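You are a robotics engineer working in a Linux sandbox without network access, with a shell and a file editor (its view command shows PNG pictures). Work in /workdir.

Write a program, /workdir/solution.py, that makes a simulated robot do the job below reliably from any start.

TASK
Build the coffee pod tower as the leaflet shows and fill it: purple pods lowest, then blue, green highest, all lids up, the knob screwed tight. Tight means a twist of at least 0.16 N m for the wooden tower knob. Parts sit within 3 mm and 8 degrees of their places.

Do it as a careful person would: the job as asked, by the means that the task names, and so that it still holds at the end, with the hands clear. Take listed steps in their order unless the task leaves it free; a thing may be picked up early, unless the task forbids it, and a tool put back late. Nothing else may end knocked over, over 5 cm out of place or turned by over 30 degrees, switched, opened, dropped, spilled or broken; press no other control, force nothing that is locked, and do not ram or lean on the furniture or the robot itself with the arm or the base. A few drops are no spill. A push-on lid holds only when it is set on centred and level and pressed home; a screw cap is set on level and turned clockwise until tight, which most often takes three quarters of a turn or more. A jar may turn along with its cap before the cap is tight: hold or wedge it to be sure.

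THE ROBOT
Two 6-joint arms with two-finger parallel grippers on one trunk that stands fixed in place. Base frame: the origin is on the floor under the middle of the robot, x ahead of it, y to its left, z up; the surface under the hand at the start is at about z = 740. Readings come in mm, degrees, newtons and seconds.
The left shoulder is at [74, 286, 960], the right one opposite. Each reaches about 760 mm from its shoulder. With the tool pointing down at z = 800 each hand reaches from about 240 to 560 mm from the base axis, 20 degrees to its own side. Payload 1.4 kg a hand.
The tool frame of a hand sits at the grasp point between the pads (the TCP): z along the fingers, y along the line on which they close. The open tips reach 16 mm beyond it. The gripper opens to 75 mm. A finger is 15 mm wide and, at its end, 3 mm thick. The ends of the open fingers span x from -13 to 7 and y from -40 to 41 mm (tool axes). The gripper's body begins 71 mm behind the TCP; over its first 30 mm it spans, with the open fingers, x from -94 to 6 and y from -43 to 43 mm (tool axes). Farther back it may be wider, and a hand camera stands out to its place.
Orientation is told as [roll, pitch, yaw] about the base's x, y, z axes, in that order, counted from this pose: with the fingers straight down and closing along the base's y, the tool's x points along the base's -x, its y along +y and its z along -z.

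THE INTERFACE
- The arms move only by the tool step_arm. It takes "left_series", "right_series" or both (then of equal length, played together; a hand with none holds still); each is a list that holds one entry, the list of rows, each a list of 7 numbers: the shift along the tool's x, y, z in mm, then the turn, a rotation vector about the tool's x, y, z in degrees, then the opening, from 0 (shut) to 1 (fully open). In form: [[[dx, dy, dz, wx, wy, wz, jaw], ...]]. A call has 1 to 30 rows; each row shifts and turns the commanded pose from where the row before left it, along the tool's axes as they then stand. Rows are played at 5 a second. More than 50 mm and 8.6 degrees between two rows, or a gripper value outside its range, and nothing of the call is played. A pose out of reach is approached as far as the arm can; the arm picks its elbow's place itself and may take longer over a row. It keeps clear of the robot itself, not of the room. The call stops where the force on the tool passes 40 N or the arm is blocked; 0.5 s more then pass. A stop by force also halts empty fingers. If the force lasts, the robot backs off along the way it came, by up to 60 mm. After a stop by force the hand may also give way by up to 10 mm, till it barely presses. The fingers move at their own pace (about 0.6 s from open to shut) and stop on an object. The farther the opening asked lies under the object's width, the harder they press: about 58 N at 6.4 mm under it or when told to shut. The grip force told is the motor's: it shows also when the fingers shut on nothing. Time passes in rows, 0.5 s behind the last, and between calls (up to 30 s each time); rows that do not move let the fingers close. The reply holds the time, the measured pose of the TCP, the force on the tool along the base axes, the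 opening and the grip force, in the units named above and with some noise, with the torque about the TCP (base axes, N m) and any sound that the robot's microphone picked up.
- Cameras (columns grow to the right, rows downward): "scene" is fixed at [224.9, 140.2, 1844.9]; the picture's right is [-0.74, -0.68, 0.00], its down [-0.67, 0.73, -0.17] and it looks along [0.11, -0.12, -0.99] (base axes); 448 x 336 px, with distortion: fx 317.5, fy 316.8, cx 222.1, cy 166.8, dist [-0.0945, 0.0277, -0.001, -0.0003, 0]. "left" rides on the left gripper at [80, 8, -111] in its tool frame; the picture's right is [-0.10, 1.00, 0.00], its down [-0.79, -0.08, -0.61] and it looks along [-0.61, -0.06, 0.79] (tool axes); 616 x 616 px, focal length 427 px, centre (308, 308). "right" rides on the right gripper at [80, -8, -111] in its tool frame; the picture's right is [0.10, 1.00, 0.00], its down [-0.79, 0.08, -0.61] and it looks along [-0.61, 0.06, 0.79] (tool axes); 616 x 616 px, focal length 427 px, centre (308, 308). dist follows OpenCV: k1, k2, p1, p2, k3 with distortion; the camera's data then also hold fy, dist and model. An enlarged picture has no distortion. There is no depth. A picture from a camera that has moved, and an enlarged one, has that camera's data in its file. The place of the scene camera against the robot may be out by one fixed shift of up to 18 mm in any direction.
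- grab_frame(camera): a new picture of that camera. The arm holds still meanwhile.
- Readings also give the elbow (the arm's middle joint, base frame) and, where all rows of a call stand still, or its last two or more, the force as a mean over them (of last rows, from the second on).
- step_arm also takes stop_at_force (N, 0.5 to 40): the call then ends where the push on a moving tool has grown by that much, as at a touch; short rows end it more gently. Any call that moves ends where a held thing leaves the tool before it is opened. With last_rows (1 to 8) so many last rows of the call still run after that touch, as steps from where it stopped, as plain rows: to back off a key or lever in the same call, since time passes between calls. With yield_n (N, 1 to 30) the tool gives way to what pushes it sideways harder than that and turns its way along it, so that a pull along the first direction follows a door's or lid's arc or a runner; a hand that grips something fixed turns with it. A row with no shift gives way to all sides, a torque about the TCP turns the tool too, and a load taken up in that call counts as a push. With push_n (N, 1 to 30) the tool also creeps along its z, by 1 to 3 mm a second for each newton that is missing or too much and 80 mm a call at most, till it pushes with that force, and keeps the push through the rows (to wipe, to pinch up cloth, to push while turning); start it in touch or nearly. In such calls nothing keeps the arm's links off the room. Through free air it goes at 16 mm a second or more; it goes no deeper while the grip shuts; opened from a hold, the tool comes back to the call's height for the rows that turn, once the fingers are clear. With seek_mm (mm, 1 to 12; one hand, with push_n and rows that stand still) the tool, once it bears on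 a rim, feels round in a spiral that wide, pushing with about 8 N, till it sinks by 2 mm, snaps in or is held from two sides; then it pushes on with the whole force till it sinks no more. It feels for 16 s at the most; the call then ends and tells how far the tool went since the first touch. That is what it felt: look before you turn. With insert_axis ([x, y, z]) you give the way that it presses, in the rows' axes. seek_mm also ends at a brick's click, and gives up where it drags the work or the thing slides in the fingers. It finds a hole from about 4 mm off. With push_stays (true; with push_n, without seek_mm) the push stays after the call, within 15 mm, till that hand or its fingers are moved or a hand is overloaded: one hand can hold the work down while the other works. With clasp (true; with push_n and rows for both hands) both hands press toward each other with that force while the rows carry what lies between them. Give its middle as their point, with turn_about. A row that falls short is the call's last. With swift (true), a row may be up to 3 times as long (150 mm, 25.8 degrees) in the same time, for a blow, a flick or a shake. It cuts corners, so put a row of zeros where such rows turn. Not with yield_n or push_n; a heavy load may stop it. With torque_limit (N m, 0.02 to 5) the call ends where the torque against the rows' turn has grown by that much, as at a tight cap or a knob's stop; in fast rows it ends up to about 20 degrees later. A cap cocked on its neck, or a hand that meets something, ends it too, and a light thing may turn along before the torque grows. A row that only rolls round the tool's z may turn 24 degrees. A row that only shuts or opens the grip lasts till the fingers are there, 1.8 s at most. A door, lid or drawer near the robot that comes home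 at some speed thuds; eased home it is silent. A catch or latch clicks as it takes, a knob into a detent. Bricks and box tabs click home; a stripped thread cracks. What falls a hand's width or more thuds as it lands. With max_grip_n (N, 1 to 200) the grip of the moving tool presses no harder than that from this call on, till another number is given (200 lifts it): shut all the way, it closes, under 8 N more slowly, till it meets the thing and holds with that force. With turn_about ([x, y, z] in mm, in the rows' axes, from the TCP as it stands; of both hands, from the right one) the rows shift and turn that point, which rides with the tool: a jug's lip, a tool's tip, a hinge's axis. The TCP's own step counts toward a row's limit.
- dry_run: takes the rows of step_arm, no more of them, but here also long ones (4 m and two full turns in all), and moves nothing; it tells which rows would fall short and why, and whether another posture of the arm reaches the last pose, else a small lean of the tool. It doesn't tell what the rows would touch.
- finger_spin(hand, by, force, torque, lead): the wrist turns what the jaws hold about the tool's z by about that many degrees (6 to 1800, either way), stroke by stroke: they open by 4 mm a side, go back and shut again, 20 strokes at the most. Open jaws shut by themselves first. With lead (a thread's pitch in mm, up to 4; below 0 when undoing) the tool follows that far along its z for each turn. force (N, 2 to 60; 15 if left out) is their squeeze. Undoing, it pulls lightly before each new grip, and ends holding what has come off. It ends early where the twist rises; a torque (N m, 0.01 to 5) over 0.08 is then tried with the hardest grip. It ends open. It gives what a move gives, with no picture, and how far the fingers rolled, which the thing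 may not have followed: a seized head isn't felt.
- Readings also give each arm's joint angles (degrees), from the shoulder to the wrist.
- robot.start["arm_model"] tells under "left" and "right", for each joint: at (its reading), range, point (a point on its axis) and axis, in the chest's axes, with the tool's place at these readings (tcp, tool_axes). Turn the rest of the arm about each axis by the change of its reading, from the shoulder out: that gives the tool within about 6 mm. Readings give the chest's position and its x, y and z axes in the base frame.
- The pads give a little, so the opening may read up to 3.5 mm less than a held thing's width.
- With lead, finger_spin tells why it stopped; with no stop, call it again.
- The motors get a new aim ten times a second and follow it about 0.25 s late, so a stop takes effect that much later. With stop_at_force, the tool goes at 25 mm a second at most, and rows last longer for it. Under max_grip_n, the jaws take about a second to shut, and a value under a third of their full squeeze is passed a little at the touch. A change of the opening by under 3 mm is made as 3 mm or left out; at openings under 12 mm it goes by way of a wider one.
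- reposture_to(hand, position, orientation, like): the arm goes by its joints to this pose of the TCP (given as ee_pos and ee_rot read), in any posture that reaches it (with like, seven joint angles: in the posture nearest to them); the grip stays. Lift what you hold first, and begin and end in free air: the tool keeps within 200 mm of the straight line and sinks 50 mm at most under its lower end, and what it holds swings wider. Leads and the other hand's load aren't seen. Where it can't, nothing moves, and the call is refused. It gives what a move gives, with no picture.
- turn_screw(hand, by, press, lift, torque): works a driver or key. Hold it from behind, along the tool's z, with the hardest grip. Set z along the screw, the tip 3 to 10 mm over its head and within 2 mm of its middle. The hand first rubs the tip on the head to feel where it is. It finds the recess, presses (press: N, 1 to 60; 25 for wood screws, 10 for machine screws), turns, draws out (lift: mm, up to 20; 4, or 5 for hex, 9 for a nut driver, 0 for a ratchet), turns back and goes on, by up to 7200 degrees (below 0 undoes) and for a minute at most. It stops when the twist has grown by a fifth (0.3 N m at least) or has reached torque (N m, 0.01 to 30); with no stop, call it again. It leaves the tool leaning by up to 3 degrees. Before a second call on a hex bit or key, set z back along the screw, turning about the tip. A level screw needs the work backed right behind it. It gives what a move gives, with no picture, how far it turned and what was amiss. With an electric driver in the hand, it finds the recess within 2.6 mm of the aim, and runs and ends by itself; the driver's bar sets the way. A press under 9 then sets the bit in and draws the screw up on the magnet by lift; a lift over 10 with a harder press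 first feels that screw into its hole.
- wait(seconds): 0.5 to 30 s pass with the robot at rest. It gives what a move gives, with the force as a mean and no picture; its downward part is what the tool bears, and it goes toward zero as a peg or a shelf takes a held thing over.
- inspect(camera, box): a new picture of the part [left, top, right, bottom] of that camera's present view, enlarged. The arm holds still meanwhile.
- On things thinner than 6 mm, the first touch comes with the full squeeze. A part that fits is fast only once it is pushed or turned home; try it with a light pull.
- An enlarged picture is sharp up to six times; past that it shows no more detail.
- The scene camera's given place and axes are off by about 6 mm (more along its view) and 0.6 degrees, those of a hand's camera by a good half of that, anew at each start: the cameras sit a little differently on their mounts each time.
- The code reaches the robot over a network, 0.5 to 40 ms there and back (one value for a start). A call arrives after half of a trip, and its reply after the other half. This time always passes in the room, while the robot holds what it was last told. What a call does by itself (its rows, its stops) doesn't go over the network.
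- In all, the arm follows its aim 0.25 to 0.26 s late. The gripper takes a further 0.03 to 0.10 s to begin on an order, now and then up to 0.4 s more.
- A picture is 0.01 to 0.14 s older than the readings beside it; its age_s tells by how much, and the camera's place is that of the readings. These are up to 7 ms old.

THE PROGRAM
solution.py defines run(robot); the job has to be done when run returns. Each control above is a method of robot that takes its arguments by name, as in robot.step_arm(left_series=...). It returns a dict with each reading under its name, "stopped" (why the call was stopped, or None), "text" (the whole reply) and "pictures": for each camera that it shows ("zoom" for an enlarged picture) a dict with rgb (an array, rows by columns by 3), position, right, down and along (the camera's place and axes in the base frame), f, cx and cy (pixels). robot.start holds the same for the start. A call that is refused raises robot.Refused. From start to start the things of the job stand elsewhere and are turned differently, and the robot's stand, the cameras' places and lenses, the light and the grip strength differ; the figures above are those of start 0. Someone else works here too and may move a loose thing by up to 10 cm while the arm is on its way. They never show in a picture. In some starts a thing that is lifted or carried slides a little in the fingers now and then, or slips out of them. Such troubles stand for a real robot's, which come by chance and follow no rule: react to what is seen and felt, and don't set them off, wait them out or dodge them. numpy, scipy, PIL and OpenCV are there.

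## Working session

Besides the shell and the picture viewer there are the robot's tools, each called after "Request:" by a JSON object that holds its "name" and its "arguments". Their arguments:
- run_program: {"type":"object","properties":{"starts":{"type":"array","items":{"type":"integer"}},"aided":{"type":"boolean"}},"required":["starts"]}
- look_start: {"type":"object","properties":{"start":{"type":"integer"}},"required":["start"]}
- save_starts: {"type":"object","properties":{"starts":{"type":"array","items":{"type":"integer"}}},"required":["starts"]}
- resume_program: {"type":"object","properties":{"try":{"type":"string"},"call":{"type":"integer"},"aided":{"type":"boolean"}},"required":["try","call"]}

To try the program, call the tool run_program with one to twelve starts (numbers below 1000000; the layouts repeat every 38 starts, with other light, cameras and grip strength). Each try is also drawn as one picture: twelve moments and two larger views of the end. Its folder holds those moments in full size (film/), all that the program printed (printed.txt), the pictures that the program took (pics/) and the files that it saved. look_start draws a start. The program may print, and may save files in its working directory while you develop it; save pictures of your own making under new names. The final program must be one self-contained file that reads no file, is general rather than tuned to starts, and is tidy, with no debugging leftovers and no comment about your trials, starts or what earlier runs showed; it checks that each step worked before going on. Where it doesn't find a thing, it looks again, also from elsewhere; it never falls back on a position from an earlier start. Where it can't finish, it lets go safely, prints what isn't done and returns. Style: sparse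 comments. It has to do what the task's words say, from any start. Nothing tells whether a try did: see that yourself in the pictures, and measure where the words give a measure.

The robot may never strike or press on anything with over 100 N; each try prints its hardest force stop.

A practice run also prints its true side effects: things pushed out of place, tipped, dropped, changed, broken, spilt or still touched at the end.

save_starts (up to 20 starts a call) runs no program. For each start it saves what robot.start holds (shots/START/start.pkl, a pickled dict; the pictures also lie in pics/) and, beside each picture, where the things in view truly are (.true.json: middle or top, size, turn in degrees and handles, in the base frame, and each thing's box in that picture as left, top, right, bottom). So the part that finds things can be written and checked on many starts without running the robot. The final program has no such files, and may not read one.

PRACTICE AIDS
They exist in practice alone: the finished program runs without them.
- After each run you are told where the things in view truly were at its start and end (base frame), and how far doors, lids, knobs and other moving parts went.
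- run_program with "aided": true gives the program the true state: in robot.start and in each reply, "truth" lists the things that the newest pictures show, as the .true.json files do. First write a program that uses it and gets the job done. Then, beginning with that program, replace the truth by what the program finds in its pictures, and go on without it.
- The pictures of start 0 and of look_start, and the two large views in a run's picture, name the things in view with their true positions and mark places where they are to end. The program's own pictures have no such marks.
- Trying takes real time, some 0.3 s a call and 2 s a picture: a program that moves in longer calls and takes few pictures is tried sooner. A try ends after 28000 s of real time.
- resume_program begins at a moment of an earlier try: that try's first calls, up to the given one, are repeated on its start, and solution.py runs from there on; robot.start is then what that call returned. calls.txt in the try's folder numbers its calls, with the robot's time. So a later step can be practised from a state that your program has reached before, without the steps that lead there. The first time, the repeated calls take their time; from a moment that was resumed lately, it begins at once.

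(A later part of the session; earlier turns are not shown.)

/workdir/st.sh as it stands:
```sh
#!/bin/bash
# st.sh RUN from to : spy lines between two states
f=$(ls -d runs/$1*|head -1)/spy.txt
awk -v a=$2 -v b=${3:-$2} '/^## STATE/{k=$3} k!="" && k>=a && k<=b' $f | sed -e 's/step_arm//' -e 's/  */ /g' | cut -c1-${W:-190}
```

```bash
cd /workdir && W=170 ./st.sh 033_start12 28 | head -150
```

```text
## STATE 28 tower 12 call 882 t 995.1 cpu 125
## > add (sleeve)
## > take (plan(7.6 left <sleeve [ 344.5 -232.5 742.9] lean 0.3 yaw -0.1> [-61.9 600.6 779.8 1.9 -40. ] (33, (0, 0, 5), 36, 15, 19.1)))
883 l rows 25 [-339.3 -315.3 271.5 9.6 4.7 7.6] jaw 0.85 t 1001.4 F [-0.5, 1.2, 0.3] T 0.02 open 64.2 0.0 p [ 322.1 -214.5 838.2] 
884 l rows 1 [0. 0. 0. 0. 0. 0.] jaw 0.85 t 1002.1 F [-0.9, 2.3, 0.7] T -0.05 open 64.2 0.0 p [ 322.2 -214. 838.4] 
885 grab_frame l rows 0 jaw 0.00 {'camera': 'left'}
## view 103 [-62.7 575.6 835.8 0.8 -30. ]
886 l rows 2 [0. 0. 0. 0. 0. 0.] jaw 0.48 {'max_grip_n': 200} t 1003.4 F [-0.2, 1.3, 0.5] T 0.01 open 36.2 0.1 p [ 322.8 -214.6 839. ] 
887 l rows 3 [-15.2 8.4 22.5 -2.3 -9.9 -1.9] jaw 0.48 t 1004.6 F [2.8, -7.2, -0.8] T -0.02 open 36.2 0.0 p [ 342.6 -231.8 819.2] 
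888 l rows 1 [0. 0. 0. 0. 0. 0.] jaw 0.48 t 1005.4 F [0.7, -1.8, -0.7] T 0.01 open 36.2 0.1 p [ 342.8 -231.9 818.5] 
889 grab_frame l rows 0 jaw 0.00 {'camera': 'left'}
## view 104 [-61.9 602.2 824.7 1.9 -40. ]
## follow <sleeve [ 348.9 -237. 735.9] lean 0.1 yaw -0.1> moved [ 4. -2.8 -2. ] seen 1.00 share 0.82
890 l rows 1 [-1.6 2.1 4.5 -0. -0. 0. ] jaw 0.48 t 1006.2 F [-1.1, 2.8, 0.2] T 0.03 open 36.2 0.0 p [ 348.6 -235. 825.6] 
## > sink ([ 347.4 -234.3 772.7], R)
891 l rows 3 [13.8 -2.6 14.3 0.1 0.2 0.2] jaw 0.48 t 1007.3 F [1.0, -2.2, 0.4] T -0.02 open 36.2 0.0 p [ 348.4 -236.1 808.5] 
892 l rows 2 [10.3 -1.7 9.9 0.1 0.2 0.2] jaw 0.48 t 1008.3 F [0.1, -0.6, 0.9] T 0.01 open 36.2 0.1 p [ 348.9 -234.7 793.3] 
893 l rows 2 [ 5.8 -1.5 5.7 0. 0.1 0.1] jaw 0.48 t 1009.2 F [0.8, 0.2, 0.8] T 0.0 open 36.2 0.0 p [ 348. -233.7 783.3] 
894 l rows 1 [ 2.6 -0.9 3.1 -0. -0.1 0.1] jaw 0.48 t 1009.9 F [-0.4, 0.0, 0.1] T 0.02 open 36.2 0.0 p [ 348. -233.7 780.7] 
895 l rows 1 [ 2. -0.8 2.3 -0. -0.1 0.1] jaw 0.48 t 1010.7 F [2.4, -5.1, -1.5] T -0.04 open 36.2 0.1 p [ 349. -234.3 778.3] 
896 l rows 1 [ 1.9 -1. 1.5 -0. 0. -0.1] jaw 0.48 t 1011.4 F [-1.8, 1.9, 1.1] T 0.02 open 36.2 0.1 p [ 347.7 -234.3 775.4] 
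897 l rows 1 [ 1.7 -0.4 1.7 -0. -0.1 -0.2] jaw 0.48 t 1012.1 F [0.5, 1.2, 0.2] T -0.03 open 36.2 0.0 p [ 347.7 -234.7 772.3] 
## < sink -0.41
898 l rows 2 [0. 0. 0. 0. 0. 0.] jaw 0.00 {'max_grip_n': 15} t 1014.2 F [-0.8, -0.3, 0.3] T 0.0 open 19.2 14.7 p [ 347.4 -233.6 769.3] 
899 l rows 2 [0. 0. 0. 0. 0. 0.] jaw 0.00 {'max_grip_n': 15} t 1015.2 F [-0.4, -1.0, 0.1] T -0.03 open 19.2 15.1 p [ 347.4 -233.6 769.3] 
900 l rows 4 [-36.5 6.2 -40.2 -0. 0. 0. ] jaw 0.00 t 1016.5 F [0.0, 0.1, -2.1] T 0.01 open 19.2 14.8 p [ 347.7 -230.8 813.8] 
## > put (left, (<sleeve [414.1 247.8 840. ] lean 0.0 yaw 82.3>), True)
## > exact (left, [ 410.4 248.5 1017.4 -10. -40.1], <sleeve [414.1 247.8 840. ] lean 0.0 yaw 82.3>, True)
## > sight (left, [ 410.4 248.5 1017.4 -10. -40.1], <sleeve [414.1 247.8 840. ] lean 0.0 yaw 82.3>)
901 l rows 22 [ 172.6 534.8 -330.8 -34.7 7. -35.8] jaw 0.00 t 1021.5 F [1.5, -0.1, 0.7] T 0.01 open 19.2 14.7 p [ 424.7 327.7 1012. ] 
902 l rows 1 [-1.9 0. -2.4 0.1 -0.2 0.3] jaw 0.00 t 1022.3 F [-0.3, -0.2, -0.1] T 0.03 open 19.2 14.3 p [ 423.1 327.6 1013.6] 
903 l rows 1 [-1.9 0.2 -1.2 0.1 -0.2 0.2] jaw 0.00 t 1023.0 F [1.3, -0.2, -1.5] T 0.0 open 19.2 14.4 p [ 423.3 327.1 1016.7] 
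904 l rows 1 [0. 0. 0. 0. 0. 0.] jaw 0.00 t 1023.7 F [0.8, -0.4, -0.9] T -0.01 open 19.2 15.2 p [ 423.3 327.1 1016.7] 
905 grab_frame l rows 0 jaw 0.00 {'camera': 'left'}
## view 105 [ 4.3 365.3 1017.4 -14.3 -40.1]
## > gauge (view)
## follow <sleeve [426.8 326.7 983.8] lean 0.7 yaw 50.0> moved [-0.1 0.5 0.5] seen 0.61 share 0.60
## follow <sleeve [426.1 326.9 981. ] lean 0.8 yaw 50.0> moved [-0.8 0.6 1.6] seen 0.61 share 0.34
## follow <sleeve [427. 326.6 982.9] lean 5.5 yaw 50.1> moved [ 3.2 -0.2 -0.6] seen 0.56 share 0.75
## < gauge <sleeve [18.8 0.3 28.4] lean 134.7 yaw 112.3>
906 l rows 7 [ -24.2 -163.2 -4.9 1.3 -1. -1.4] jaw 0.00 t 1025.8 F [-1.4, 0.4, -1.8] T -0.06 open 19.2 14.7 p [ 395.9 170.3 1021.2] 
907 l rows 1 [ 1.2 -0.5 1.7 -0.2 0. -0.2] jaw 0.00 t 1026.5 F [0.3, -0.4, -0.8] T 0.01 open 19.2 14.1 p [ 396. 169.9 1020.7] 
908 l rows 1 [0. 0. 0. 0. 0. 0.] jaw 0.00 t 1027.3 F [0.4, 0.1, -0.2] T 0.0 open 19.2 14.7 p [ 396. 169.9 1020.7] 
909 grab_frame l rows 0 jaw 0.00 {'camera': 'left'}
## view 106 [ -21.2 360.8 1017.4 11.2 -40.1]
## > gauge (view)
## follow <sleeve [399.5 169.7 988. ] lean 0.2 yaw 49.7> moved [-0.1 0.6 0.6] seen 0.61 share 0.63
## follow <sleeve [398.9 169.7 985. ] lean 0.6 yaw 49.7> moved [-0.8 0.7 1.6] seen 0.64 share 0.34
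## follow <sleeve [399.5 169.7 987.1] lean 5.5 yaw 49.8> moved [ 2.8 0.1 -0.4] seen 0.53 share 0.63
## follow <sleeve [399.5 169.7 988.1] lean 0.4 yaw 49.7> moved [-3.2 1.2 0.5] seen 0.61 share 0.60
## follow <sleeve [400.2 168.6 979. ] lean 1.5 yaw 49.7> moved [ 0.5 -0.4 -0.4] seen 0.66 share 0.18
## follow <sleeve [398.6 169.8 986.3] lean 12.2 yaw 50.2> moved [ 5.4 -0.4 -1.8] seen 0.56 share 0.74
## < gauge <sleeve [20.3 0.5 28. ] lean 127.8 yaw 110.0>
910 l rows 4 [10.9 82. 2.3 -0.7 0.4 0.7] jaw 0.00 t 1029.0 F [0.8, -0.9, -0.7] T 0.05 open 19.2 15.0 p [ 408.5 248.1 1016.5] 
911 l rows 1 [-1. 0.5 0.2 -0.1 -0.2 0.3] jaw 0.00 t 1029.7 F [-1.0, 0.1, 0.0] T -0.01 open 19.2 14.4 p [ 409.3 248. 1016.7] 
912 l rows 1 [0. 0. 0. 0. 0. 0.] jaw 0.00 t 1030.4 F [-0.3, -0.9, -0.1] T 0.04 open 19.2 14.8 p [ 409.4 249. 1016.8] 
913 grab_frame l rows 0 jaw 0.00 {'camera': 'left'}
## view 107 [ -8.3 354.1 1017.4 -1.7 -40.1]
## > gauge (view)
## follow <sleeve [412.9 248.6 983.7] lean 1.2 yaw 49.9> moved [-0.1 0.3 0.3] seen 0.61 share 0.55
## follow <sleeve [413.6 248.5 980.8] lean 0.8 yaw 49.9> moved [0.6 0.2 1.4] seen 0.61 share 0.35
## follow <sleeve [412.7 248.7 983. ] lean 5.8 yaw 50.1> moved [ 2.7 -0.2 -0.5] seen 0.56 share 0.80
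## < gauge <sleeve [19.2 0.3 28. ] lean 134.3 yaw 112.3>
## < sight [0.3 1.4 0. ]
## < exact ([406.8 250.5 873.3], R)
## > lower (left, <sleeve [414.1 247.8 840. ] lean 0.0 yaw 82.3>, [406.8 250.5 873.3], R)
## > enter (left, [406.8 250.5 995.3], R, 9)
914 l rows 2 [ 2.5 1.2 -4.1 -0.6 -7.6 -0.6] jaw 0.00 t 1031.5 F [1.9, -0.1, 0.0] T 0.0 open 19.2 14.9 p [ 407.2 251.1 1017.4] 
## > sink ([406.8 250.5 999.3], R)
915 l rows 1 [ 5.6 -1.2 4.4 0.2 -0.4 -0.1] jaw 0.00 t 1032.2 F [-0.9, 0.6, 1.2] T -0.03 open 19.2 14.7 p [ 406.6 249.5 1011. ] 
916 l rows 1 [ 3.7 -0. 2.9 -0.2 -0.1 -0.1] jaw 0.00 t 1033.0 F [1.1, -0.9, 0.9] T 0.03 open 19.2 14.2 p [ 406.7 251.4 1005.9] 
917 l rows 1 [ 1.8 -0.8 1.7 -0.1 -0. -0. ] jaw 0.00 t 1033.7 F [0.6, -0.4, 0.5] T -0.02 open 19.2 15.2 p [ 407.1 251.2 1002.4] 
918 l rows 1 [ 1.9 -0.7 1.5 0.2 0. -0.1] jaw 0.00 t 1034.5 F [-0.2, -0.1, 0.2] T -0.03 open 19.2 14.7 p [406.2 250.5 999.4] 
## < sink 0.12
919 l rows 1 [-0.2 0. 0.3 0.1 0. -0. ] jaw 0.00 t 1035.3 F [-0.6, -1.0, -1.7] T 0.02 open 19.2 14.7 p [406.2 251. 999.2] 
920 l rows 1 [-0.3 -0.2 0.3 0. -0. 0.2] jaw 0.00 t 1036.0 F [-3.0, 0.6, -1.9] T -0.03 open 19.2 15.1 p [ 406.5 249.4 1000.1] 
921 l rows 1 [ 0.1 0.6 0. -0.1 0.1 -0.1] jaw 0.00 t 1036.7 F [1.1, 0.7, -1.4] T 0.04 open 19.2 14.7 p [ 406.4 249.7 1000.1] 
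922 l rows 1 [-0. 0.4 0.1 -0.1 0.1 -0.1] jaw 0.00 t 1037.5 F [-0.8, -0.5, 0.2] T 0.0 open 19.2 14.6 p [ 406.5 250.4 1000.1] 
## > sink ([406.8 250.5 985.8], R, 4, 4)
923 l rows 1 [ 3. -0.4 2.6 -0.1 0.1 -0. ] jaw 0.00 t 1038.2 F [0.0, -0.7, 1.2] T 0.02 open 19.2 14.8 p [407.6 249.7 999.5] 
924 l rows 1 [ 3.1 -0.4 2.5 -0. 0. -0. ] jaw 0.00 t 1038.9 F [-1.9, 0.0, -1.1] T 0.04 open 19.2 14.7 p [407.3 250.5 995.5] 
925 l rows 1 [ 3.1 -0.5 2.2 -0.1 0.1 -0. ] jaw 0.00 t 1039.8 F [3.1, -0.4, 1.3] T 0.03 open 19.2 14.4 p [407.2 250.1 990.6] 
926 l rows 1 [ 2.1 -0.2 1.4 -0. -0. -0. ] jaw 0.00 t 1040.6 F [-0.8, 0.8, 0.7] T -0.01 open 19.2 15.4 p [407.3 250. 988.2] 
927 l rows 1 [ 2.1 -0.1 1.4 0. -0. 0. ] jaw 0.00 t 1041.3 F [1.7, -0.8, 0.5] T 0.04 open 19.2 15.1 p [407.1 250.6 986.8] 
928 l rows 1 [ 2. -0.4 1.5 0. 0. 0. ] jaw 0.00 t 1042.0 F [-0.6, 0.7, -0.4] T -0.01 open 19.2 14.4 p [406.3 250.3 983.1] 
## < sink -2.74
## < enter [406.8 250.5 995.3]
## > square (left, [406.8 250.5 873.3], R, 975.30)
## > sink ([406.8 250.5 979.3], R)
929 l rows 1 [ 1.8 -0.1 1.7 0. -0. 0. ] jaw 0.00 t 1042.8 F [2.7, -1.0, 1.1] T -0.02 open 19.2 14.3 p [407. 249.5 980.8] 
930 l rows 1 [ 2.1 0.1 1.4 -0. 0.1 -0. ] jaw 0.00 t 1043.5 F [0.5, -0.2, 0.5] T -0.02 open 19.2 14.5 p [406. 250. 977.9] 
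## < sink -1.39
931 l rows 1 [-0.2 0.3 0.3 0. 0.1 0. ] jaw 0.00 t 1044.2 F [0.0, -0.1, -0.9] T 0.02 open 19.2 14.9 p [406.3 250.7 977.1] 
932 l rows 1 [-0.2 -0.1 0.2 0.1 0.1 0.1] jaw 0.00 t 1045.0 F [0.4, 0.6, -0.4] T 0.01 open 19.2 14.8 p [406.2 250.8 976.4] 
933 l rows 1 [-0.2 -0.1 0.3 0.1 0.1 0.1] jaw 0.00 t 1045.7 F [-0.7, 0.2, -0.5] T -0.03 open 19.2 14.5 p [406.2 250.8 976.4] 
934 l rows 1 [-0.2 -0.1 0.3 0.1 0.1 0.1] jaw 0.00 t 1046.4 F [-1.5, -0.5, 0.7] T 0.01 open 19.2 15.1 p [407.5 251.3 975.2] 
935 l rows 1 [ 0.1 -0.6 -0.2 0.2 -0.1 0.1] jaw 0.00 t 1047.1 F [-0.3, -0.9, -0.3] T 0.0 open 19.2 15.3 p [407.2 249.9 975.2] 
936 l rows 1 [ 0.2 0.3 -0.3 -0. -0.1 -0.2] jaw 0.00 t 1047.9 F [-2.3, 0.5, -2.6] T 0.0 open 19.2 14.4 p [407.2 250. 975.3] 
## > sink ([406.8 250.5 961.3], R, 3, 4)
937 l rows 1 [ 2.5 -0.2 1.7 -0. -0.1 -0.1] jaw 0.00 t 1048.6 F [-0.9, -0.2, 2.2] T 0.01 open 19.2 14.7 p [407.8 250.7 975.5] 
938 l rows 1 [ 2.3 -0.4 1.8 -0. 0. -0. ] jaw 0.00 t 1049.3 F [-0.6, -0.1, 0.9] T 0.0 open 19.2 15.0 p [407.3 250.5 973. ] 
939 l rows 1 [ 2.3 -0.4 1.9 -0. 0. -0. ] jaw 0.00 t 1050.1 F [0.6, -0.1, 1.4] T 0.03 open 19.2 15.1 p [407.4 250.4 970.3] 
940 l rows 1 [ 2.3 -0.4 1.9 -0. 0. -0. ] jaw 0.00 t 1050.8 F [-0.2, 0.2, 1.1] T 0.03 open 19.2 14.3 p [407.9 250.4 967.2] 
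941 l rows 1 [ 2.2 -0.4 1.2 -0.1 0.1 -0. ] jaw 0.00 t 1051.5 F [0.2, -0.1, 0.9] T 0.04 open 19.2 14.9 p [407.8 251. 964.5] 
942 l rows 1 [ 2.1 -0.7 1.2 -0.1 0.2 -0. ] jaw 0.00 t 1052.3 F [0.8, -0.4, 1.2] T -0.01 open 19.2 14.7 p [407.9 250.1 963. ] 
943 l rows 1 [ 2.3 -0.2 1.2 -0. 0.2 0.1] jaw 0.00 t 1053.0 F [-0.8, -0.5, 1.8] T -0.02 open 19.2 14.4 p [408.1 250.2 962.2] 
944 l rows 1 [ 2. -0.3 1.5 -0. 0. 0. ] jaw 0.00 t 1053.7 F [-2.0, -0.4, 2.0] T 0.01 open 19.2 14.8 p [408.1 250.5 961.9] 
945 l rows 1 [-3.5 0.5 -3. 0. 0. 0. ] jaw 0.00 t 1054.4 F [-0.2, -0.2, 0.3] T 0.02 open 19.2 15.1 p [408. 250. 962.] 
## < sink 0.61
## > thread (left, 898.80, 12)
## > slide (898.80, 12)
946 l rows 2 [ 9.2 -1.4 7.5 -0. 0.1 0. ] jaw 0.00 t 1055.4 F [-1.6, 0.4, 2.1] T -0.02 open 19.2 15.1 p [408.9 248.9 957.9] 
947 l rows 1 [2.4 0. 1.2 0.1 0.3 0. ] jaw 0.00 t 1056.1 F [0.0, 0.5, 5.4] T -0.07 open 19.2 15.2 p [409.1 248.6 956.8] 
948 l rows 1 [-5. 0.8 -4.4 0. 0. 0. ] jaw 0.00 t 1056.8 F [0.1, -0.2, -1.2] T 0.01 open 19.2 15.0 p [409.4 249.8 956.9] 
## < slide 57.99
949 l rows 1 [-5.9 0.9 -5.3 0. 0. 0. ] jaw 0.00 t 1057.6 F [0.5, 0.4, -3.6] T 0.01 open 19.2 15.0 p [409.2 250. 960. ] 
## > slide (898.80, 12)
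950 l rows 2 [ 9.4 -1.4 7.4 0.1 0.1 0. ] jaw 0.00 t 1058.5 F [0.6, -0.2, 2.8] T 0.0 open 19.2 14.7 p [409.4 250. 956.3] 
951 l rows 1 [-4.5 0.7 -4. 0. 0. 0. ] jaw 0.00 t 1059.2 F [1.1, -1.1, -3.8] T 0.02 open 19.2 14.9 p [409.3 250.1 956.7] 
## < slide 57.46
952 l rows 2 [-6.4 -0.2 -5.5 -1.3 0.5 1.4] jaw 0.00 t 1060.2 F [2.3, 0.5, -4.2] T -0.04 open 19.2 15.1 p [408.9 248.5 960.8] 
## > slide (898.80, 12)
953 l rows 2 [ 9.2 -1.7 7.5 -0. 0. 0.1] jaw 0.00 t 1061.1 F [0.5, -0.1, 1.0] T -0.05 open 19.2 14.4 p [409.5 249.1 957.1] 
954 l rows 1 [-4.5 0.9 -4.1 0. 0. 0. ] jaw 0.00 t 1061.8 F [3.3, -0.1, -0.7] T 0.0 open 19.2 14.9 p [409.3 248.7 957.5] 
## < slide 58.28
955 l rows 2 [-6. 2.6 -4.3 1.8 1.5 -1.6] jaw 0.00 t 1062.8 F [1.6, -1.4, -1.6] T 0.02 open 19.2 14.8 p [409.9 249.9 964.2] 
## > slide (898.80, 12)
956 l rows 2 [ 9.1 -1.3 7.8 0.1 0.1 -0.2] jaw 0.00 t 1063.7 F [0.7, -0.2, 0.8] T 0.0 open 19.2 14.6 p [409.8 250. 959.6] 
957 l rows 1 [ 2.2 -0.3 1.3 0.1 0.2 -0.1] jaw 0.00 t 1064.4 F [0.1, -1.0, 0.5] T 0.0 open 19.2 14.7 p [409.7 250.1 958.2] 
958 l rows 1 [ 2.2 -0.3 1.4 0.1 0.2 -0.1] jaw 0.00 t 1065.2 F [0.2, -0.4, 0.9] T -0.05 open 19.2 14.6 p [409.7 250.4 957.1] 
959 l rows 1 [-4.8 0.7 -4.8 0. 0. 0. ] jaw 0.00 t 1065.9 F [3.3, 0.2, -3.2] T -0.03 open 19.2 14.6 p [409.5 250. 958. ] 
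## < slide 58.34
960 l rows 2 [-4.4 1.6 -6.2 0.8 -2.4 -1.2] jaw 0.00 t 1066.8 F [7.3, -2.2, -1.8] T 0.11 open 19.2 15.1 p [409.2 251.1 960.4] 
## > slide (898.80, 12)
961 l rows 1 [ 0.3 -0.2 1.9 0. -0. -0. ] jaw 0.00 t 1067.5 F [3.7, -0.3, -0.9] T 0.0 open 19.2 14.7 p [409.4 251.1 960.1] 
962 l rows 1 [ 0.3 0.1 1.9 -0. -0. 0. ] jaw 0.00 t 1068.3 F [2.8, -1.9, -0.6] T 0.04 open 19.2 14.8 p [409.4 251.3 960. ] 
963 l rows 1 [ 1.9 -0.2 1.5 -0.2 -0.1 0.1] jaw 0.00 t 1069.0 F [3.7, -0.6, -3.2] T -0.03 open 19.2 14.6 p [409.4 250.6 959.9] 
964 l rows 1 [ 0.3 -0. 1.9 -0. -0. -0. ] jaw 0.00 t 1069.7 F [0.0, 0.3, -0.3] T -0.01 open 19.2 14.6 p [409.1 249.9 959.4] 
965 l rows 1 [ 1.7 0.2 1.8 -0.1 -0.1 0.1] jaw 0.00 t 1070.5 F [-0.8, 0.4, 2.0] T -0.06 open 19.2 14.5 p [409.7 250.1 958.5] 
966 l rows 1 [ 1.8 0.1 1.7 -0.1 0. 0. ] jaw 0.00 t 1071.2 F [0.5, -0.2, 2.4] T -0.05 open 19.2 14.5 p [410. 250.6 957.2] 
967 l rows 1 [-5. 0.6 -4.5 0. 0. 0. ] jaw 0.00 t 1072.0 F [2.3, -0.4, -2.2] T 0.01 open 19.2 14.9 p [410. 250.9 957.6] 
## < slide 58.42
968 l rows 2 [-5.7 -0.7 -6.4 -1.7 -1.5 1.6] jaw 0.00 t 1072.9 F [4.9, 0.3, -2.2] T -0.03 open 19.2 14.4 p [408.7 249.3 963. ] 
## > slide (898.80, 12)
969 l rows 1 [ 0.4 0.2 1.9 -0. 0. 0. ] jaw 0.00 t 1073.6 F [1.8, -0.3, -1.7] T -0.02 open 19.2 15.0 p [408.9 250.1 962.6] 
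970 l rows 2 [ 8.8 -1.5 7.9 -0.2 -0.2 0.2] jaw 0.00 t 1074.6 F [-2.6, -0.3, 1.4] T 0.07 open 19.2 14.5 p [409.8 250.6 956.4] 
971 l rows 1 [ 1.8 -0.5 1.7 0. 0. 0.1] jaw 0.00 t 1075.3 F [-1.6, -0.1, 1.8] T 0.0 open 19.2 15.0 p [409.6 250.4 955.9] 
972 l rows 1 [ 1.7 -0.4 1.7 -0. -0. 0.1] jaw 0.00 t 1076.0 F [-1.5, -0.5, 2.0] T 0.01 open 19.2 14.2 p [409.6 249.5 954.3] 
973 l rows 1 [-4.9 0.8 -4.1 0. 0. 0. ] jaw 0.00 t 1076.8 F [-1.3, -0.3, -1.7] T 0.04 open 19.2 14.2 p [409.4 249.7 954.8] 
## < slide 55.53
```

```bash
cd /workdir && cat src/d_see.py; sed -n 272,300p src/f_job.py
```

```text
AREA = np.array([[130., -580.], [790., 840.]])
HUES = {'purple': 277., 'blue': 211., 'green': 138.}
RISE, FALL, EDGE, RIDGE = range(4)
SEAT, DISC, RING, PRINT = 50.1, 4., 12.8, 20.35
TIP, POST = TABLE + 222, 9.9
ROUND, ASIDE = heading(np.arange(0, 360, 5)), np.arange(-26, 26.1, .2)
# Radius and height of the circle by which each kind is spotted.
MARK = {'pod': (PRINT, 45), 'sleeve': (8.75, 40), 'washer': (13, 5), 'knob': (16.5, 21), 'disc': (74, 4), 'ring': (21.3, RING)}
# Circles on which a kind's colour is read, and its range of hue, saturation and value.
PAINT = {
    'pod': ((17, 18, 23), 45, (100, .07, .3), (310, 1, 1)),
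    'sleeve': ((8.75,), 40, (0, 0, .45), (360, .42, 1)),
    'washer': ((7, 9, 11), 8, (32, .35, .25), (66, 1, 1)),
    'knob': ((4, 8, 12), 30, (4, .17, .12), (34, .8, .72)),
    'tier': ((28, 40, 52, 64), DISC, (0, 0, 0), (360, .3, .62)),
    'foot': ((28, 40, 52, 64), 9, (0, 0, 0), (360, .3, .62)),
}
# How far a fit may shift (mm) and turn (degrees) a thing that stands on the table.
LOOSE = {
    'pod': (3, 3, .5, 1, 1, .01), 'sleeve': (3, 3, .15, .3, .3, .01), 'washer': (3, 3, .15, .7, .7, .01),
    'knob': (3, 3, .15, 3, 3, .01), 'tier': (3, 3, .5, .1, .1, 5), 'foot': (3, 3, .3, .05, .05, .01),
}
CLOSE = {kind: (4, 4, 1.5) + spread[3:] for kind, spread in LOOSE.items()} | {'tier': (4, 4, 2, .4, .4, 4)}
# The same for a thing that lies anyhow: when it's first seen, and later on.
TUMBLED, LEANING = (5, 5, 4, 10, 10, 10), (3, 3, 1, 3, 3, 4)


def grid(step, z):
    return np.stack(np.meshgrid(*(np.arange(a, b, step) for a, b in AREA.T), z), -1).reshape(-1, 3)


def seats(tier, h=0.):
    return tier.p + (SEAT * heading(np.arange(45, 360, 90)) + h * UP) @ tier.R.T


def lathe(profile):
    return np.concatenate([r * ROUND + h * UP for r, h in profile])


def contour(thing, eye):
    """Points, tangents, outward directions and sorts of the edges that show from eye, in the thing's frame."""
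    eye = (eye - thing.p) @ thing.R
    parts = []

    def circle(middle, r, count, sort, side=0):
        out = heading(np.arange(count) * 360 / count)
        facing = out @ (eye - middle) / max(eye[2] - middle[2], apart(eye, middle))
        keep = (eye[2] > middle[2] + .15 * apart(eye, middle)) & ((facing > .25) if side > 0 else (facing < -.12) if side else np.ones(count, bool))
        parts.append((middle + r * out[keep], np.cross(UP, out[keep]), out[keep], np.full(keep.sum(), sort)))

    def flanks(middle, r, heights):
        if apart(eye, middle) > max(eye[2], 2 * r):
            out = np.repeat(heading(bearing(eye - middle) + deg(np.arccos(r / apart(eye, middle))) * np.array([1, -1])), len(heights), 0)
            parts.append((middle + r * out + np.tile(heights, 2)[:, None] * UP, 0 * out + UP, out, np.full(len(out), RISE)))

    def flatten(points):
        rays = (points - eye) @ np.linalg.svd((thing.height / 2 * UP - eye)[None])[2].T
        return np.float32(rays[:, 1:] / np.abs(rays[:, :1]))

    def outline(profile, count, sort, beside=None):
        skin = lathe(profile)
        flat = flatten(skin)
        hull = cv2.convexHull(flat, returnPoints=False)[:, 0]
        hull = np.append(hull, hull[0])
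        run = np.append(0, np.cumsum(norm(np.diff(flat[hull], axis=0), axis=1)))
        t = np.arange(count) * run[-1] / count
        points, ahead, behind = (np.stack([np.interp((t + d) % run[-1], run, c) for c in skin[hull].T], 1) for d in np.array([0, .2, -.2]) * t[1])
        along, out = (v / norm(v, axis=1, keepdims=True) for v in (ahead - behind, points - skin.mean(0)))
        keep = np.ones(count, bool)
        if beside:
            other = cv2.convexHull(flatten(lathe(beside)))
            keep = np.array([cv2.pointPolygonTest(other, uv, False) < 0 for uv in flatten(points).tolist()])
        parts.append((points[keep], along[keep], out[keep], np.full(keep.sum(), sort)))

    top = thing.height * UP
    if thing.kind == 'pod':
        circle(top, PRINT, 64, RIDGE)
        body, flange = [(17.2, 0), (18, 1.2), (22.1, 43)], [(25.5, 43.2), (25.5, 45)]
        outline(body, 40, EDGE, flange)
        outline(flange, 32, EDGE, body if eye[2] < 60 else None)
    elif thing.kind == 'sleeve' and thing.fallen():
        outline(SHAPE['sleeve'], 48, EDGE)
        circle(top, 7.5, 16, EDGE)
    elif thing.kind == 'sleeve':
        circle(top, 7.5, 28, RISE)
        circle(top, 10, 28, FALL)
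        outline(SHAPE['sleeve'], 36, EDGE)
    elif thing.kind == 'washer':
        outline([(12.1, 0), (13, .9), (13, 7.1), (12.1, 8)], 48, EDGE)
        circle(top, 5, 12, EDGE)
    elif thing.kind == 'knob':
        outline(SHAPE['knob'][1:], 56, EDGE)
        outline(SHAPE['knob'][:2], 32, EDGE, SHAPE['knob'][1:])
        circle(top, SHAPE['knob'][-1][0], 40, EDGE, 1)
    elif thing.kind == 'foot':
        outline([(74, 0), (74, 9)], 90, RISE)
        circle(15 * UP, 13, 32, FALL)
    else:
        outline([(73.4, 0), (74, .6), (74, DISC - .6), (73.4, DISC)], 90, RISE)
        rings = SEAT * heading(np.arange(45, 360, 90))
        for seat in rings:
            circle(seat + RING * UP, 20, 36, RISE, -1)
            circle(seat + 13.2 * UP, 22.9, 30, FALL, 1)
            circle(seat + 3.8 * UP, 22.9, 30, RISE, 1)
            flanks(seat, 22.9, np.linspace(5.5, 10.5, 5))
        circle(21.5 * UP, 11.05, 24, FALL, 1)
        flanks(0 * UP, 10.8, np.linspace(6, 19, 8))
        parts = [np.concatenate(part) for part in zip(*parts)]
        points, free = parts[0], True
        sight = eye - points
        for middle, r, h in [(seat, 22.9, 13.6) for seat in rings] + [(0 * UP, 11, 22.4)]:
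            t = ((middle - points)[:, :2] * sight[:, :2]).sum(1) / apart(eye, points) ** 2
            t = np.clip(t, 0, np.maximum(h - points[:, 2], 0) / sight[:, 2])
            free &= (apart(points + t[:, None] * sight, middle) > r + 1.2) | (apart(points, middle) < r + .1)
        return [part[free] for part in parts]
    return [np.concatenate(part) for part in zip(*parts)]


def votes(feature, valid, radius, blur, level, ridge=False):
    """How well each pixel is the middle of a circle that is higher inside, or of a bright ring."""
    feature = cv2.GaussianBlur(feature, (0, 0), blur)
    valid = cv2.erode(np.uint8(valid), np.ones((int(3 * blur) * 2 + 1,) * 2, np.uint8)).astype(np.float32)
    gy, gx = np.gradient(feature * blur / level)
    if ridge:
        (gxy, gxx), gyy = np.gradient(gx * blur), np.gradient(gy * blur, axis=0)
    pad, (rows, columns) = int(radius) + 1, feature.shape
    score, count = np.zeros((2, rows + 2 * pad, columns + 2 * pad), np.float32)
    for c, s, _ in np.float32(heading(np.arange(0, 180, 15))):
        if ridge:
            main = gxx * -(c * c) - gxy * (2 * c * s) - gyy * (s * s)
            cross = gxx + gyy + main
        else:
            main, cross = gx * -c - gy * s, gy * c - gx * s
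        vote = valid * main / np.sqrt(1 + main * main + 4 * cross * cross)
        for side in (1, -1):
            x, y = (pad - side * int(round(radius * t)) for t in (c, s))
            score[y:y + rows, x:x + columns] += vote if ridge or side > 0 else -vote
            count[y:y + rows, x:x + columns] += valid
    return (score / np.maximum(count, 16))[pad:-pad, pad:-pad]


class View:
    def __init__(self, arm, picture, things=()):
        self.arm, self.q, self.opening, self.things = arm, arm.joints(), arm.opening(), list(things)
        self.image = cv2.GaussianBlur(picture['rgb'].astype(np.float32), (0, 0), .7)
        self.f, self.c = picture['f'], np.array([picture['cx'], picture['cy']]) - .5
        self.settle()

    def settle(self):
        """Takes over the arm's present calibration."""
        self.p, self.R = self.arm.eye(self.q)
        p, R = self.arm.tool(self.q)
        fingers = hand_points(self.opening, self.arm.side)[0]
        plate = block((-60, 8), (-200, 200), (-66, -60), step=400)
        self.free = np.ones(self.image.shape[:2], np.float32)
        self.free[:2] = self.free[:, :2] = self.free[:, -2:] = 0
        for part in (fingers[fingers[:, 1] > 0], fingers[fingers[:, 1] < 0], plate):
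            self.hide(p + part @ R.T, 3 if self.arm.fitted else 10)
        self.free[int(self.project(p + R @ [8, 0, -60])[1]):] = 0

    def hide(self, points, margin=3):
        if ((points - self.p) @ self.R[:, 2]).min() > 5:
            hull = cv2.convexHull(np.int32(self.project(points)))
            cv2.fillConvexPoly(self.free, hull, 0)
            cv2.polylines(self.free, [hull], True, 0, 2 * margin)

    def project(self, points):
        local = (points - self.p) @ self.R
        return self.f * local[..., :2] / np.maximum(local[..., 2:], 1) + self.c

    def ray(self, uv):
        """Unit direction in the camera's axes."""
        ray = np.append((uv - self.c) / self.f, 1)
        return ray / norm(ray)

    def sample(self, uv, image=None):
        uv = np.float32(uv).reshape(-1, uv.shape[-2], 2)
        return cv2.remap(self.image if image is None else image, uv, None, cv2.INTER_LINEAR)

    def shows(self, points):
        return self.sample(self.project(points), self.free)[0] > .99

    def flat(self, low, high, step):
        """The picture laid onto the level rectangle from low to high, and where that is good."""
        K = np.array([[self.f, 0, self.c[0]], [0, self.f, self.c[1]], [0, 0, 1]])
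        H = K @ self.R.T @ np.array([[step, 0, 0], [0, step, 0], low - self.p]).T
        size = tuple(int(n) for n in (high - low)[:2] / step)
        image, free = (cv2.warpPerspective(layer, H, size, flags=cv2.INTER_LINEAR | cv2.WARP_INVERSE_MAP) for layer in (self.image, self.free))
        x, y = np.ogrid[:size[0], :size[1]]
        ahead = H[2, 0] * x + H[2, 1] * y + H[2, 2] > 0
        near = np.hypot(low[0] + step * x - self.p[0], low[1] + step * y - self.p[1]) < 1.9 * (self.p[2] - low[2])
        return image, (free > .99) & (ahead & near).T

    def spot(self, kind, base=TABLE + 2, near=None, within=120., least=.42):
        """Places at which the round mark of an upright thing of this kind seems to show, the best first."""
        radius, height = MARK[kind]
        step = 2.5 if kind == 'disc' else 1.4 if radius > 12 else 1.
        points = grid(20, base + height)
        points = points[self.shows(points) & (apart(points, self.p) < 1.8 * (self.p[2] - base - height))]
        if near is not None:
            points = points[apart(points, near) < within + radius + 15]
        if not len(points):
            return []
        low, high = points.min(0) - [30, 30, 0], points.max(0) + 30
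        image, valid = self.flat(low, high, step)
        red, green, blue = np.moveaxis(np.log(image + 10), -1, 0)
        if kind in ('pod', 'sleeve', 'ring'):
            score = votes(np.minimum(np.minimum(red, green), blue), valid, radius / step, 1.2, .012, True)
        elif kind == 'washer':
            score = votes(green - blue, valid, radius / step, 1.5, .05)
        else:
            score = votes(-red - green, valid, radius / step, 1.6, .09)
        size = int(radius / step) | 1
        rows, columns = np.nonzero((score > least) & (score == cv2.dilate(score, np.ones((size, size), np.uint8))))
        found = [(score[i, j], at(low + [step * j, step * i, 0], base)) for i, j in zip(rows, columns)]
        return [p for _, p in sorted(found, key=lambda f: -f[0]) if near is None or apart(p, near) < within][:30]

    def covered(self, points, owner):
        """Which of the owner's points lie behind other things."""
        hidden = np.zeros(len(points), bool)
        for thing in self.things:
            if thing.same(owner) or apart(thing.p, owner.p) > thing.radius + owner.radius + apart(owner.p, self.p):
                continue
            radii, heights = np.transpose(SHAPE[thing.kind])
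            h = np.arange(1, thing.height + .1, 3.5)
            local, eye = (points - thing.p) @ thing.R, (self.p - thing.p) @ thing.R
            t = (h - local[:, 2:]) / (eye[2] - local[:, 2:])
            off = np.hypot(*(local[:, k:k + 1] + t * (eye[k] - local[:, k:k + 1]) for k in (0, 1)))
            hidden |= ((t > .01) & (t < 1) & (off < np.interp(h, heights, radii) + 1)).any(1)
        return hidden

    def edges(self, thing, reach):
        """The thing's contour points, and for each the nearest strong edge across it."""
        local, along, out, sort = contour(thing, self.p)
        points = thing.p + local @ thing.R.T
        uv = self.project(points)
        normal = (self.project(points + .1 * along @ thing.R.T) - uv)[:, ::-1] * [1, -1]
        normal /= norm(normal, axis=1, keepdims=True) + 1e-9
        normal *= np.sign(((self.project(points + .1 * out @ thing.R.T) - uv) * normal).sum(1, keepdims=True))
        t = np.arange(-reach - 2.5, reach + 2.51, .5)
        lines = uv[:, None] + t[:, None] * normal[:, None]
        colours, free = self.sample(lines), self.sample(lines, self.free) > .99
        shown = free[:, len(t) // 2 - 4:len(t) // 2 + 5].all(1) & ~self.covered(points, thing)
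        slope, white = colours[:, 7:-3] - colours[:, 3:-7], colours.min(2)
        ridge = 2 * white[:, 5:-5] - white[:, :-10] - white[:, 10:]
        reply = np.choose(sort[:, None], [slope.mean(2), -slope.mean(2), norm(slope, axis=2) / 1.7, ridge]) * free[:, 5:-5]
        t, each = t[5:-5], np.arange(len(uv))
        peaks = np.where((reply[:, 1:-1] >= reply[:, :-2]) & (reply[:, 1:-1] > reply[:, 2:]), reply[:, 1:-1], 0)
        k = (peaks * np.exp(-(t[1:-1] / reach) ** 2)).argmax(1) + 1
        a, b, c = (reply[each, k + d] for d in (-1, 0, 1))
        offset = t[k] + np.clip(.25 * (a - c) / np.minimum(a - 2 * b + c, -1e-6), -.5, .5)
        return points, uv + offset[:, None] * normal, normal, shown, shown & (peaks[each, k - 1] > 4.5), offset, sort

    def pull(self, points, found, normal):
        """How far the points miss the edges found for them, and how that changes as they move."""
        seen = (points - self.p) @ self.R
        slopes = self.f * np.c_[normal / seen[:, 2:], -(normal * seen[:, :2]).sum(1) / seen[:, 2] ** 2] @ self.R.T
        return ((self.project(points) - found) * normal).sum(1), slopes

    def fit(self, things, spread, reaches=(5, 3, 2), others=()):
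        """The things moved as one onto their edges; spread tells how far they may shift (mm) and turn (degrees)."""
        pivot, moved = things[-1].middle() if things[-1].fallen() else things[-1].point(things[-1].height), np.zeros(6)
        weights = np.diag(1 / np.square(np.array(spread, float)))

        def placed():
            R = spin(moved[3:])
            return [thing.moved(pivot + moved[:3] + R @ (thing.p - pivot), R @ thing.R) for thing in things]

        for reach in reaches:
            seen = []
            for view in (self, *others):
                points, found, normal, _, good, _, sort = (np.concatenate(part) for part in zip(*(view.edges(thing, reach) for thing in placed())))
                if good.sum() >= 8:
                    seen.append((view, (points[good] - pivot - moved[:3]) @ spin(moved[3:]), found[good], normal[good], np.where(sort[good] == EDGE, 1., 2.5)))
            for _ in range(4 * bool(seen)):
                A, b = weights, weights @ moved
                for view, local, found, normal, trust in seen:
                    arms = local @ spin(moved[3:]).T
                    miss, pull = view.pull(pivot + moved[:3] + arms, found, normal)
                    slopes = np.c_[pull, rad(np.cross(arms, pull))]
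                    weight = trust / (1 + (miss / (reach / 4)) ** 2)
                    A, b = A + slopes.T @ (slopes * weight[:, None]), b + slopes.T @ (weight * miss)
                moved -= np.linalg.solve(A, b)
        return placed()

    def hue(self, thing):
        """The thing's hue in the picture, or None if its colour doesn't suit its kind."""
        radii, height, low, high = PAINT[thing.kind]
        points = thing.p + np.concatenate([r * heading(np.arange(0, 360, 15)) + height * UP for r in radii]) @ thing.R.T
        if thing.fallen():
            points = thing.middle() + thing.radius * (.4 * UP + .25 * ROUND) + np.linspace(-.2, .2, len(ROUND))[:, None] * thing.height * thing.R[:, 2]
        colours = self.sample(self.project(points))[0][self.shows(points) & ~self.covered(points, thing)]
        if len(colours) > 5:
            hsv = cv2.cvtColor(np.median(colours, 0)[None, None] / 255, cv2.COLOR_RGB2HSV)[0, 0]
            if (hsv >= low).all() and (hsv <= high).all():
                return hsv[0]

    def colour(self, thing):
        hue = self.hue(thing)
        if thing.kind == 'pod' and hue is not None:
            return min(HUES, key=lambda name: abs(HUES[name] - hue))

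    def match(self, thing, painted=True):
        """The share of the thing's contour that is in view, and how well that part agrees with the picture."""
        _, _, _, shown, good, offset, sort = self.edges(thing, 3)
        hit = good & (np.abs(offset) < .9)
        share = np.mean([hit[sort == k].sum() / max(shown[sort == k].sum(), 8) for k in np.unique(sort)])
        sight = self.p - thing.point(thing.height)
        return shown.mean(), share * (not painted or sight[2] < .42 * norm(sight) or self.hue(thing) is not None)

    def follow(self, thing, spread, tries=((7, 4, 2), (15, 11, 7, 4, 3, 2)), painted=True):
        """The thing where it shows near its expected place, with the share in view and the match."""
        results = [(thing, 0., 0.)]
        for reaches in tries:
            if results[-1][2] < .7 and self.shows(thing.skin()).any():
                fitted, = self.fit([thing], spread, reaches)
                results.append((fitted, *self.match(fitted, painted)))
        return max(results[::-1], key=lambda result: result[2])

    def post(self, foot, low):
        """The level direction across the line of sight, and how well the post shows at each step aside from its place."""
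        across = np.cross(UP, foot.p - self.p) / apart(foot.p, self.p)
        heights = np.arange(max(low + 6, TIP - 110), TIP - 33)
        uv = self.project(at(foot.p, 0) + ASIDE[:, None] * across + heights[:, None, None] * UP)
        strip, free = self.sample(uv), self.sample(uv, self.free) > .99
        free = free[:, 3:] & free[:, :-3]
        edges = (np.sqrt(norm(strip[:, 3:] - strip[:, :-3], axis=2)) * free).sum(0) / np.maximum(free.sum(0), 12)
        sides = np.abs(across @ foot.R)
        halves = 4.35 * sides.sum() + .6 * sides.max() + np.arange(-.3, .31, .1)
        pairs = np.array([[np.interp(ASIDE + s * half, ASIDE[:-3] + .3, edges, 0, 0) for s in (-1, 1)] for half in halves])
        plain = np.median(edges[free.any(0)]) if free.any() else 1.
        return across, (pairs.min(1) + .3 * pairs.max(1)).max(0) / 1.3 / plain

    def outlines(self, model, ground, angles, count):
        """The model at the points and angles at which its outline and colour best suit the picture, with scores."""
        gy, gx = np.gradient(cv2.GaussianBlur(np.log(self.image + 10), (0, 0), 1.), axis=(0, 1))
        grain = np.dstack([(gx * gx - gy * gy).sum(2), (2 * gx * gy).sum(2)])
        grain *= self.free[..., None] / (norm(grain, axis=2, keepdims=True) + .002)
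        for thing in self.things:
            for uv in np.int32(self.project(thing.p + contour(thing, self.p)[0] @ thing.R.T)).tolist():
                cv2.circle(grain, uv, 3, (0, 0), -1)
        grain = cv2.GaussianBlur(grain, (0, 0), 2.5)
        hsv = cv2.cvtColor(self.image / 255, cv2.COLOR_RGB2HSV)
        paint = self.free * (cv2.inRange(hsv, *PAINT[model.kind][2:]) > 0)
        if model.colour:
            paint *= np.abs(hsv[..., 0] - HUES[model.colour]) < 38
        ground = ground[apart(ground, self.p) < np.minimum(1.3 * (self.p[2] - ground[:, 2]), 350)]
        if len(ground):
            ground = ground[self.sample(self.project(ground + model.radius * UP), cv2.blur(paint, (15, 15)))[0] > .3]
        cells = np.unique(ground // [90, 90, 30], axis=0, return_inverse=True)[1].ravel()
        poses = [model.laid(0 * UP, turn(2, rad(yaw)) @ turn(1, rad(lean))) for yaw, lean in angles]
        scores = np.zeros((len(ground), len(poses)))
        for cell in np.unique(cells):
            places = ground[cells == cell]
            middle = places.mean(0)
            for k, thing in enumerate(poses):
                points, along = (part @ thing.R.T for part in contour(thing, self.p - middle)[:2])
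                points = points + thing.p
                uv = self.project(middle + points)
                angle = 2 * bearing(self.project(middle + points + .1 * along) - uv)
                hits = -(self.sample(self.project(places[:, None] + points), grain) * heading(angle)[:, :2]).sum(2)
                quarters = [hits[:, part].mean(1) for part in np.array_split(np.argsort(bearing(uv - uv.mean(0))), 4)]
                scores[cells == cell, k] = (hits.mean(1) + np.min(quarters, 0)) / 2
        found, axes = [], np.array([thing.R[:, 2] for thing in poses])
        while len(found) < count and scores.max(initial=0) > .1:
            i, k = np.unravel_index(scores.argmax(), scores.shape)
            found.append((poses[k].moved(poses[k].p + ground[i]), scores[i, k]))
            scores[np.ix_(apart(ground, ground[i]) < 9, axes @ axes[k] > .3)] = 0
        return found

    def guesses(self, kind, base, near, within):
        found = []
        if kind in ('knob', 'washer'):
            ground = grid(4, base)
            ground = ground if near is None else ground[apart(ground, near) < within]
            found = [thing for thing, _ in self.outlines(Thing(kind, 0 * UP), ground, [(0, 0)], 4)]
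        if kind not in ('tier', 'foot'):
            return found + [Thing(kind, p) for p in self.spot(kind, base, near, within)]
        for p in self.spot('disc', base, near, within):
            if self.hue(Thing(kind, p)) is not None:
                rings = [ring for ring in self.spot('ring', base, p, 58, .5) if apart(ring, p) > 42]
                if kind == 'tier' and len(rings) > 1:
                    yaw = bearing(heading(4 * bearing(np.array(rings[:4]) - p)).sum(0)) / 4 - 45
                    found.append(Thing(kind, p, turn(2, rad(yaw))))
                elif kind == 'foot' and len(rings) < 2:
                    found.append(Thing(kind, p))
        return found

    def find(self, kind, base=TABLE + 2, near=None, within=120.):
        """The upright things of this kind that clearly show."""
        spread = LOOSE[kind] if self.arm.fitted else (6, 6, 12, 4, 4, 5)
        found = []
        for guess in self.guesses(kind, base, near, within):
            if self.hue(guess) is not None:
                thing, = self.fit([guess], spread)
                seen, share = self.match(thing)
                if seen > .45 and share > .66 and all(apart(thing.p, other.p) > thing.radius for other in found):
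                    thing.colour = self.colour(thing)
                    found.append(thing)
        return found

    def tumbled(self, model, ground):
        """Guesses, with their scores, at a thing like the model that lies anyhow over one of the ground's points."""
        if model.kind in ('tier', 'foot'):
            guesses = [guess for rise in (2, 12, 25) for guess in self.guesses(model.kind, TABLE + rise, None, 0)]
            return [(guess, .6) for guess in guesses if apart(ground, guess.p).min() < 5 and not any(map(guess.same, self.things))]
        guesses = []
        for guess, score in self.outlines(model, ground, [(0, 0), (0, 180)] + [(yaw, lean) for lean in (45, 85) for yaw in range(0, 360, 15)], 24):
            thing, _, share = self.follow(guess, TUMBLED, [(9, 6, 4, 3, 2)])
            guesses.append((thing, score + share / 2 * (self.colour(thing) == model.colour)))
        return sorted(guesses, key=lambda guess: -guess[1])
        """Looks for a part that may lie anyhow, first round the place where it was lost."""
        count, guesses, tried = self.missing()[str(lost)], [], list(self.ghosts)
        around = lost.p + np.concatenate([[0 * UP], 60 * heading(np.arange(0, 360, 120)), 170 * heading(np.arange(30, 360, 60))])
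        for k, view in enumerate(self.sweep(np.c_[around[:, :2], self.level(around)])):
            if self.missing()[str(lost)] < count:
                return
            guesses = [(guess, score) for guess, score in guesses + view.tumbled(lost, self.floor())
                       if score > .4 and all(apart(guess.middle(), p) > 15 for p in tried)]
            guess, score = max(guesses, key=lambda pair: pair[1], default=(None, 0))
            if score > .55 - .015 * k:
                tried.append(guess.middle())
                with suppress(Trouble):
                    if thing := self.examine(guess):
                        return self.loose.append(thing)
        self.ghosts = []
        self.patience -= PATIENCE / 3
        raise Trouble(f'no {lost} is to be found')

    def align(self, view, but=None):
        """How far the top of the tower seems shifted in this view; nought where it doesn't show well."""
        top = [thing for thing in self.top() if thing is not but]
        fitted = view.fit(top, (3, 3, 1.5, .05, .05, .3), (7, 4, 2))
        seen, share = np.transpose([view.match(thing) for thing in fitted])
        return (fitted[-1].p - top[-1].p) * (seen.sum() > .3 and seen @ share > .45 * seen.sum())

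    # Planning

    def entry(self, target):
        """How far above the target a part first meets what takes it."""
```

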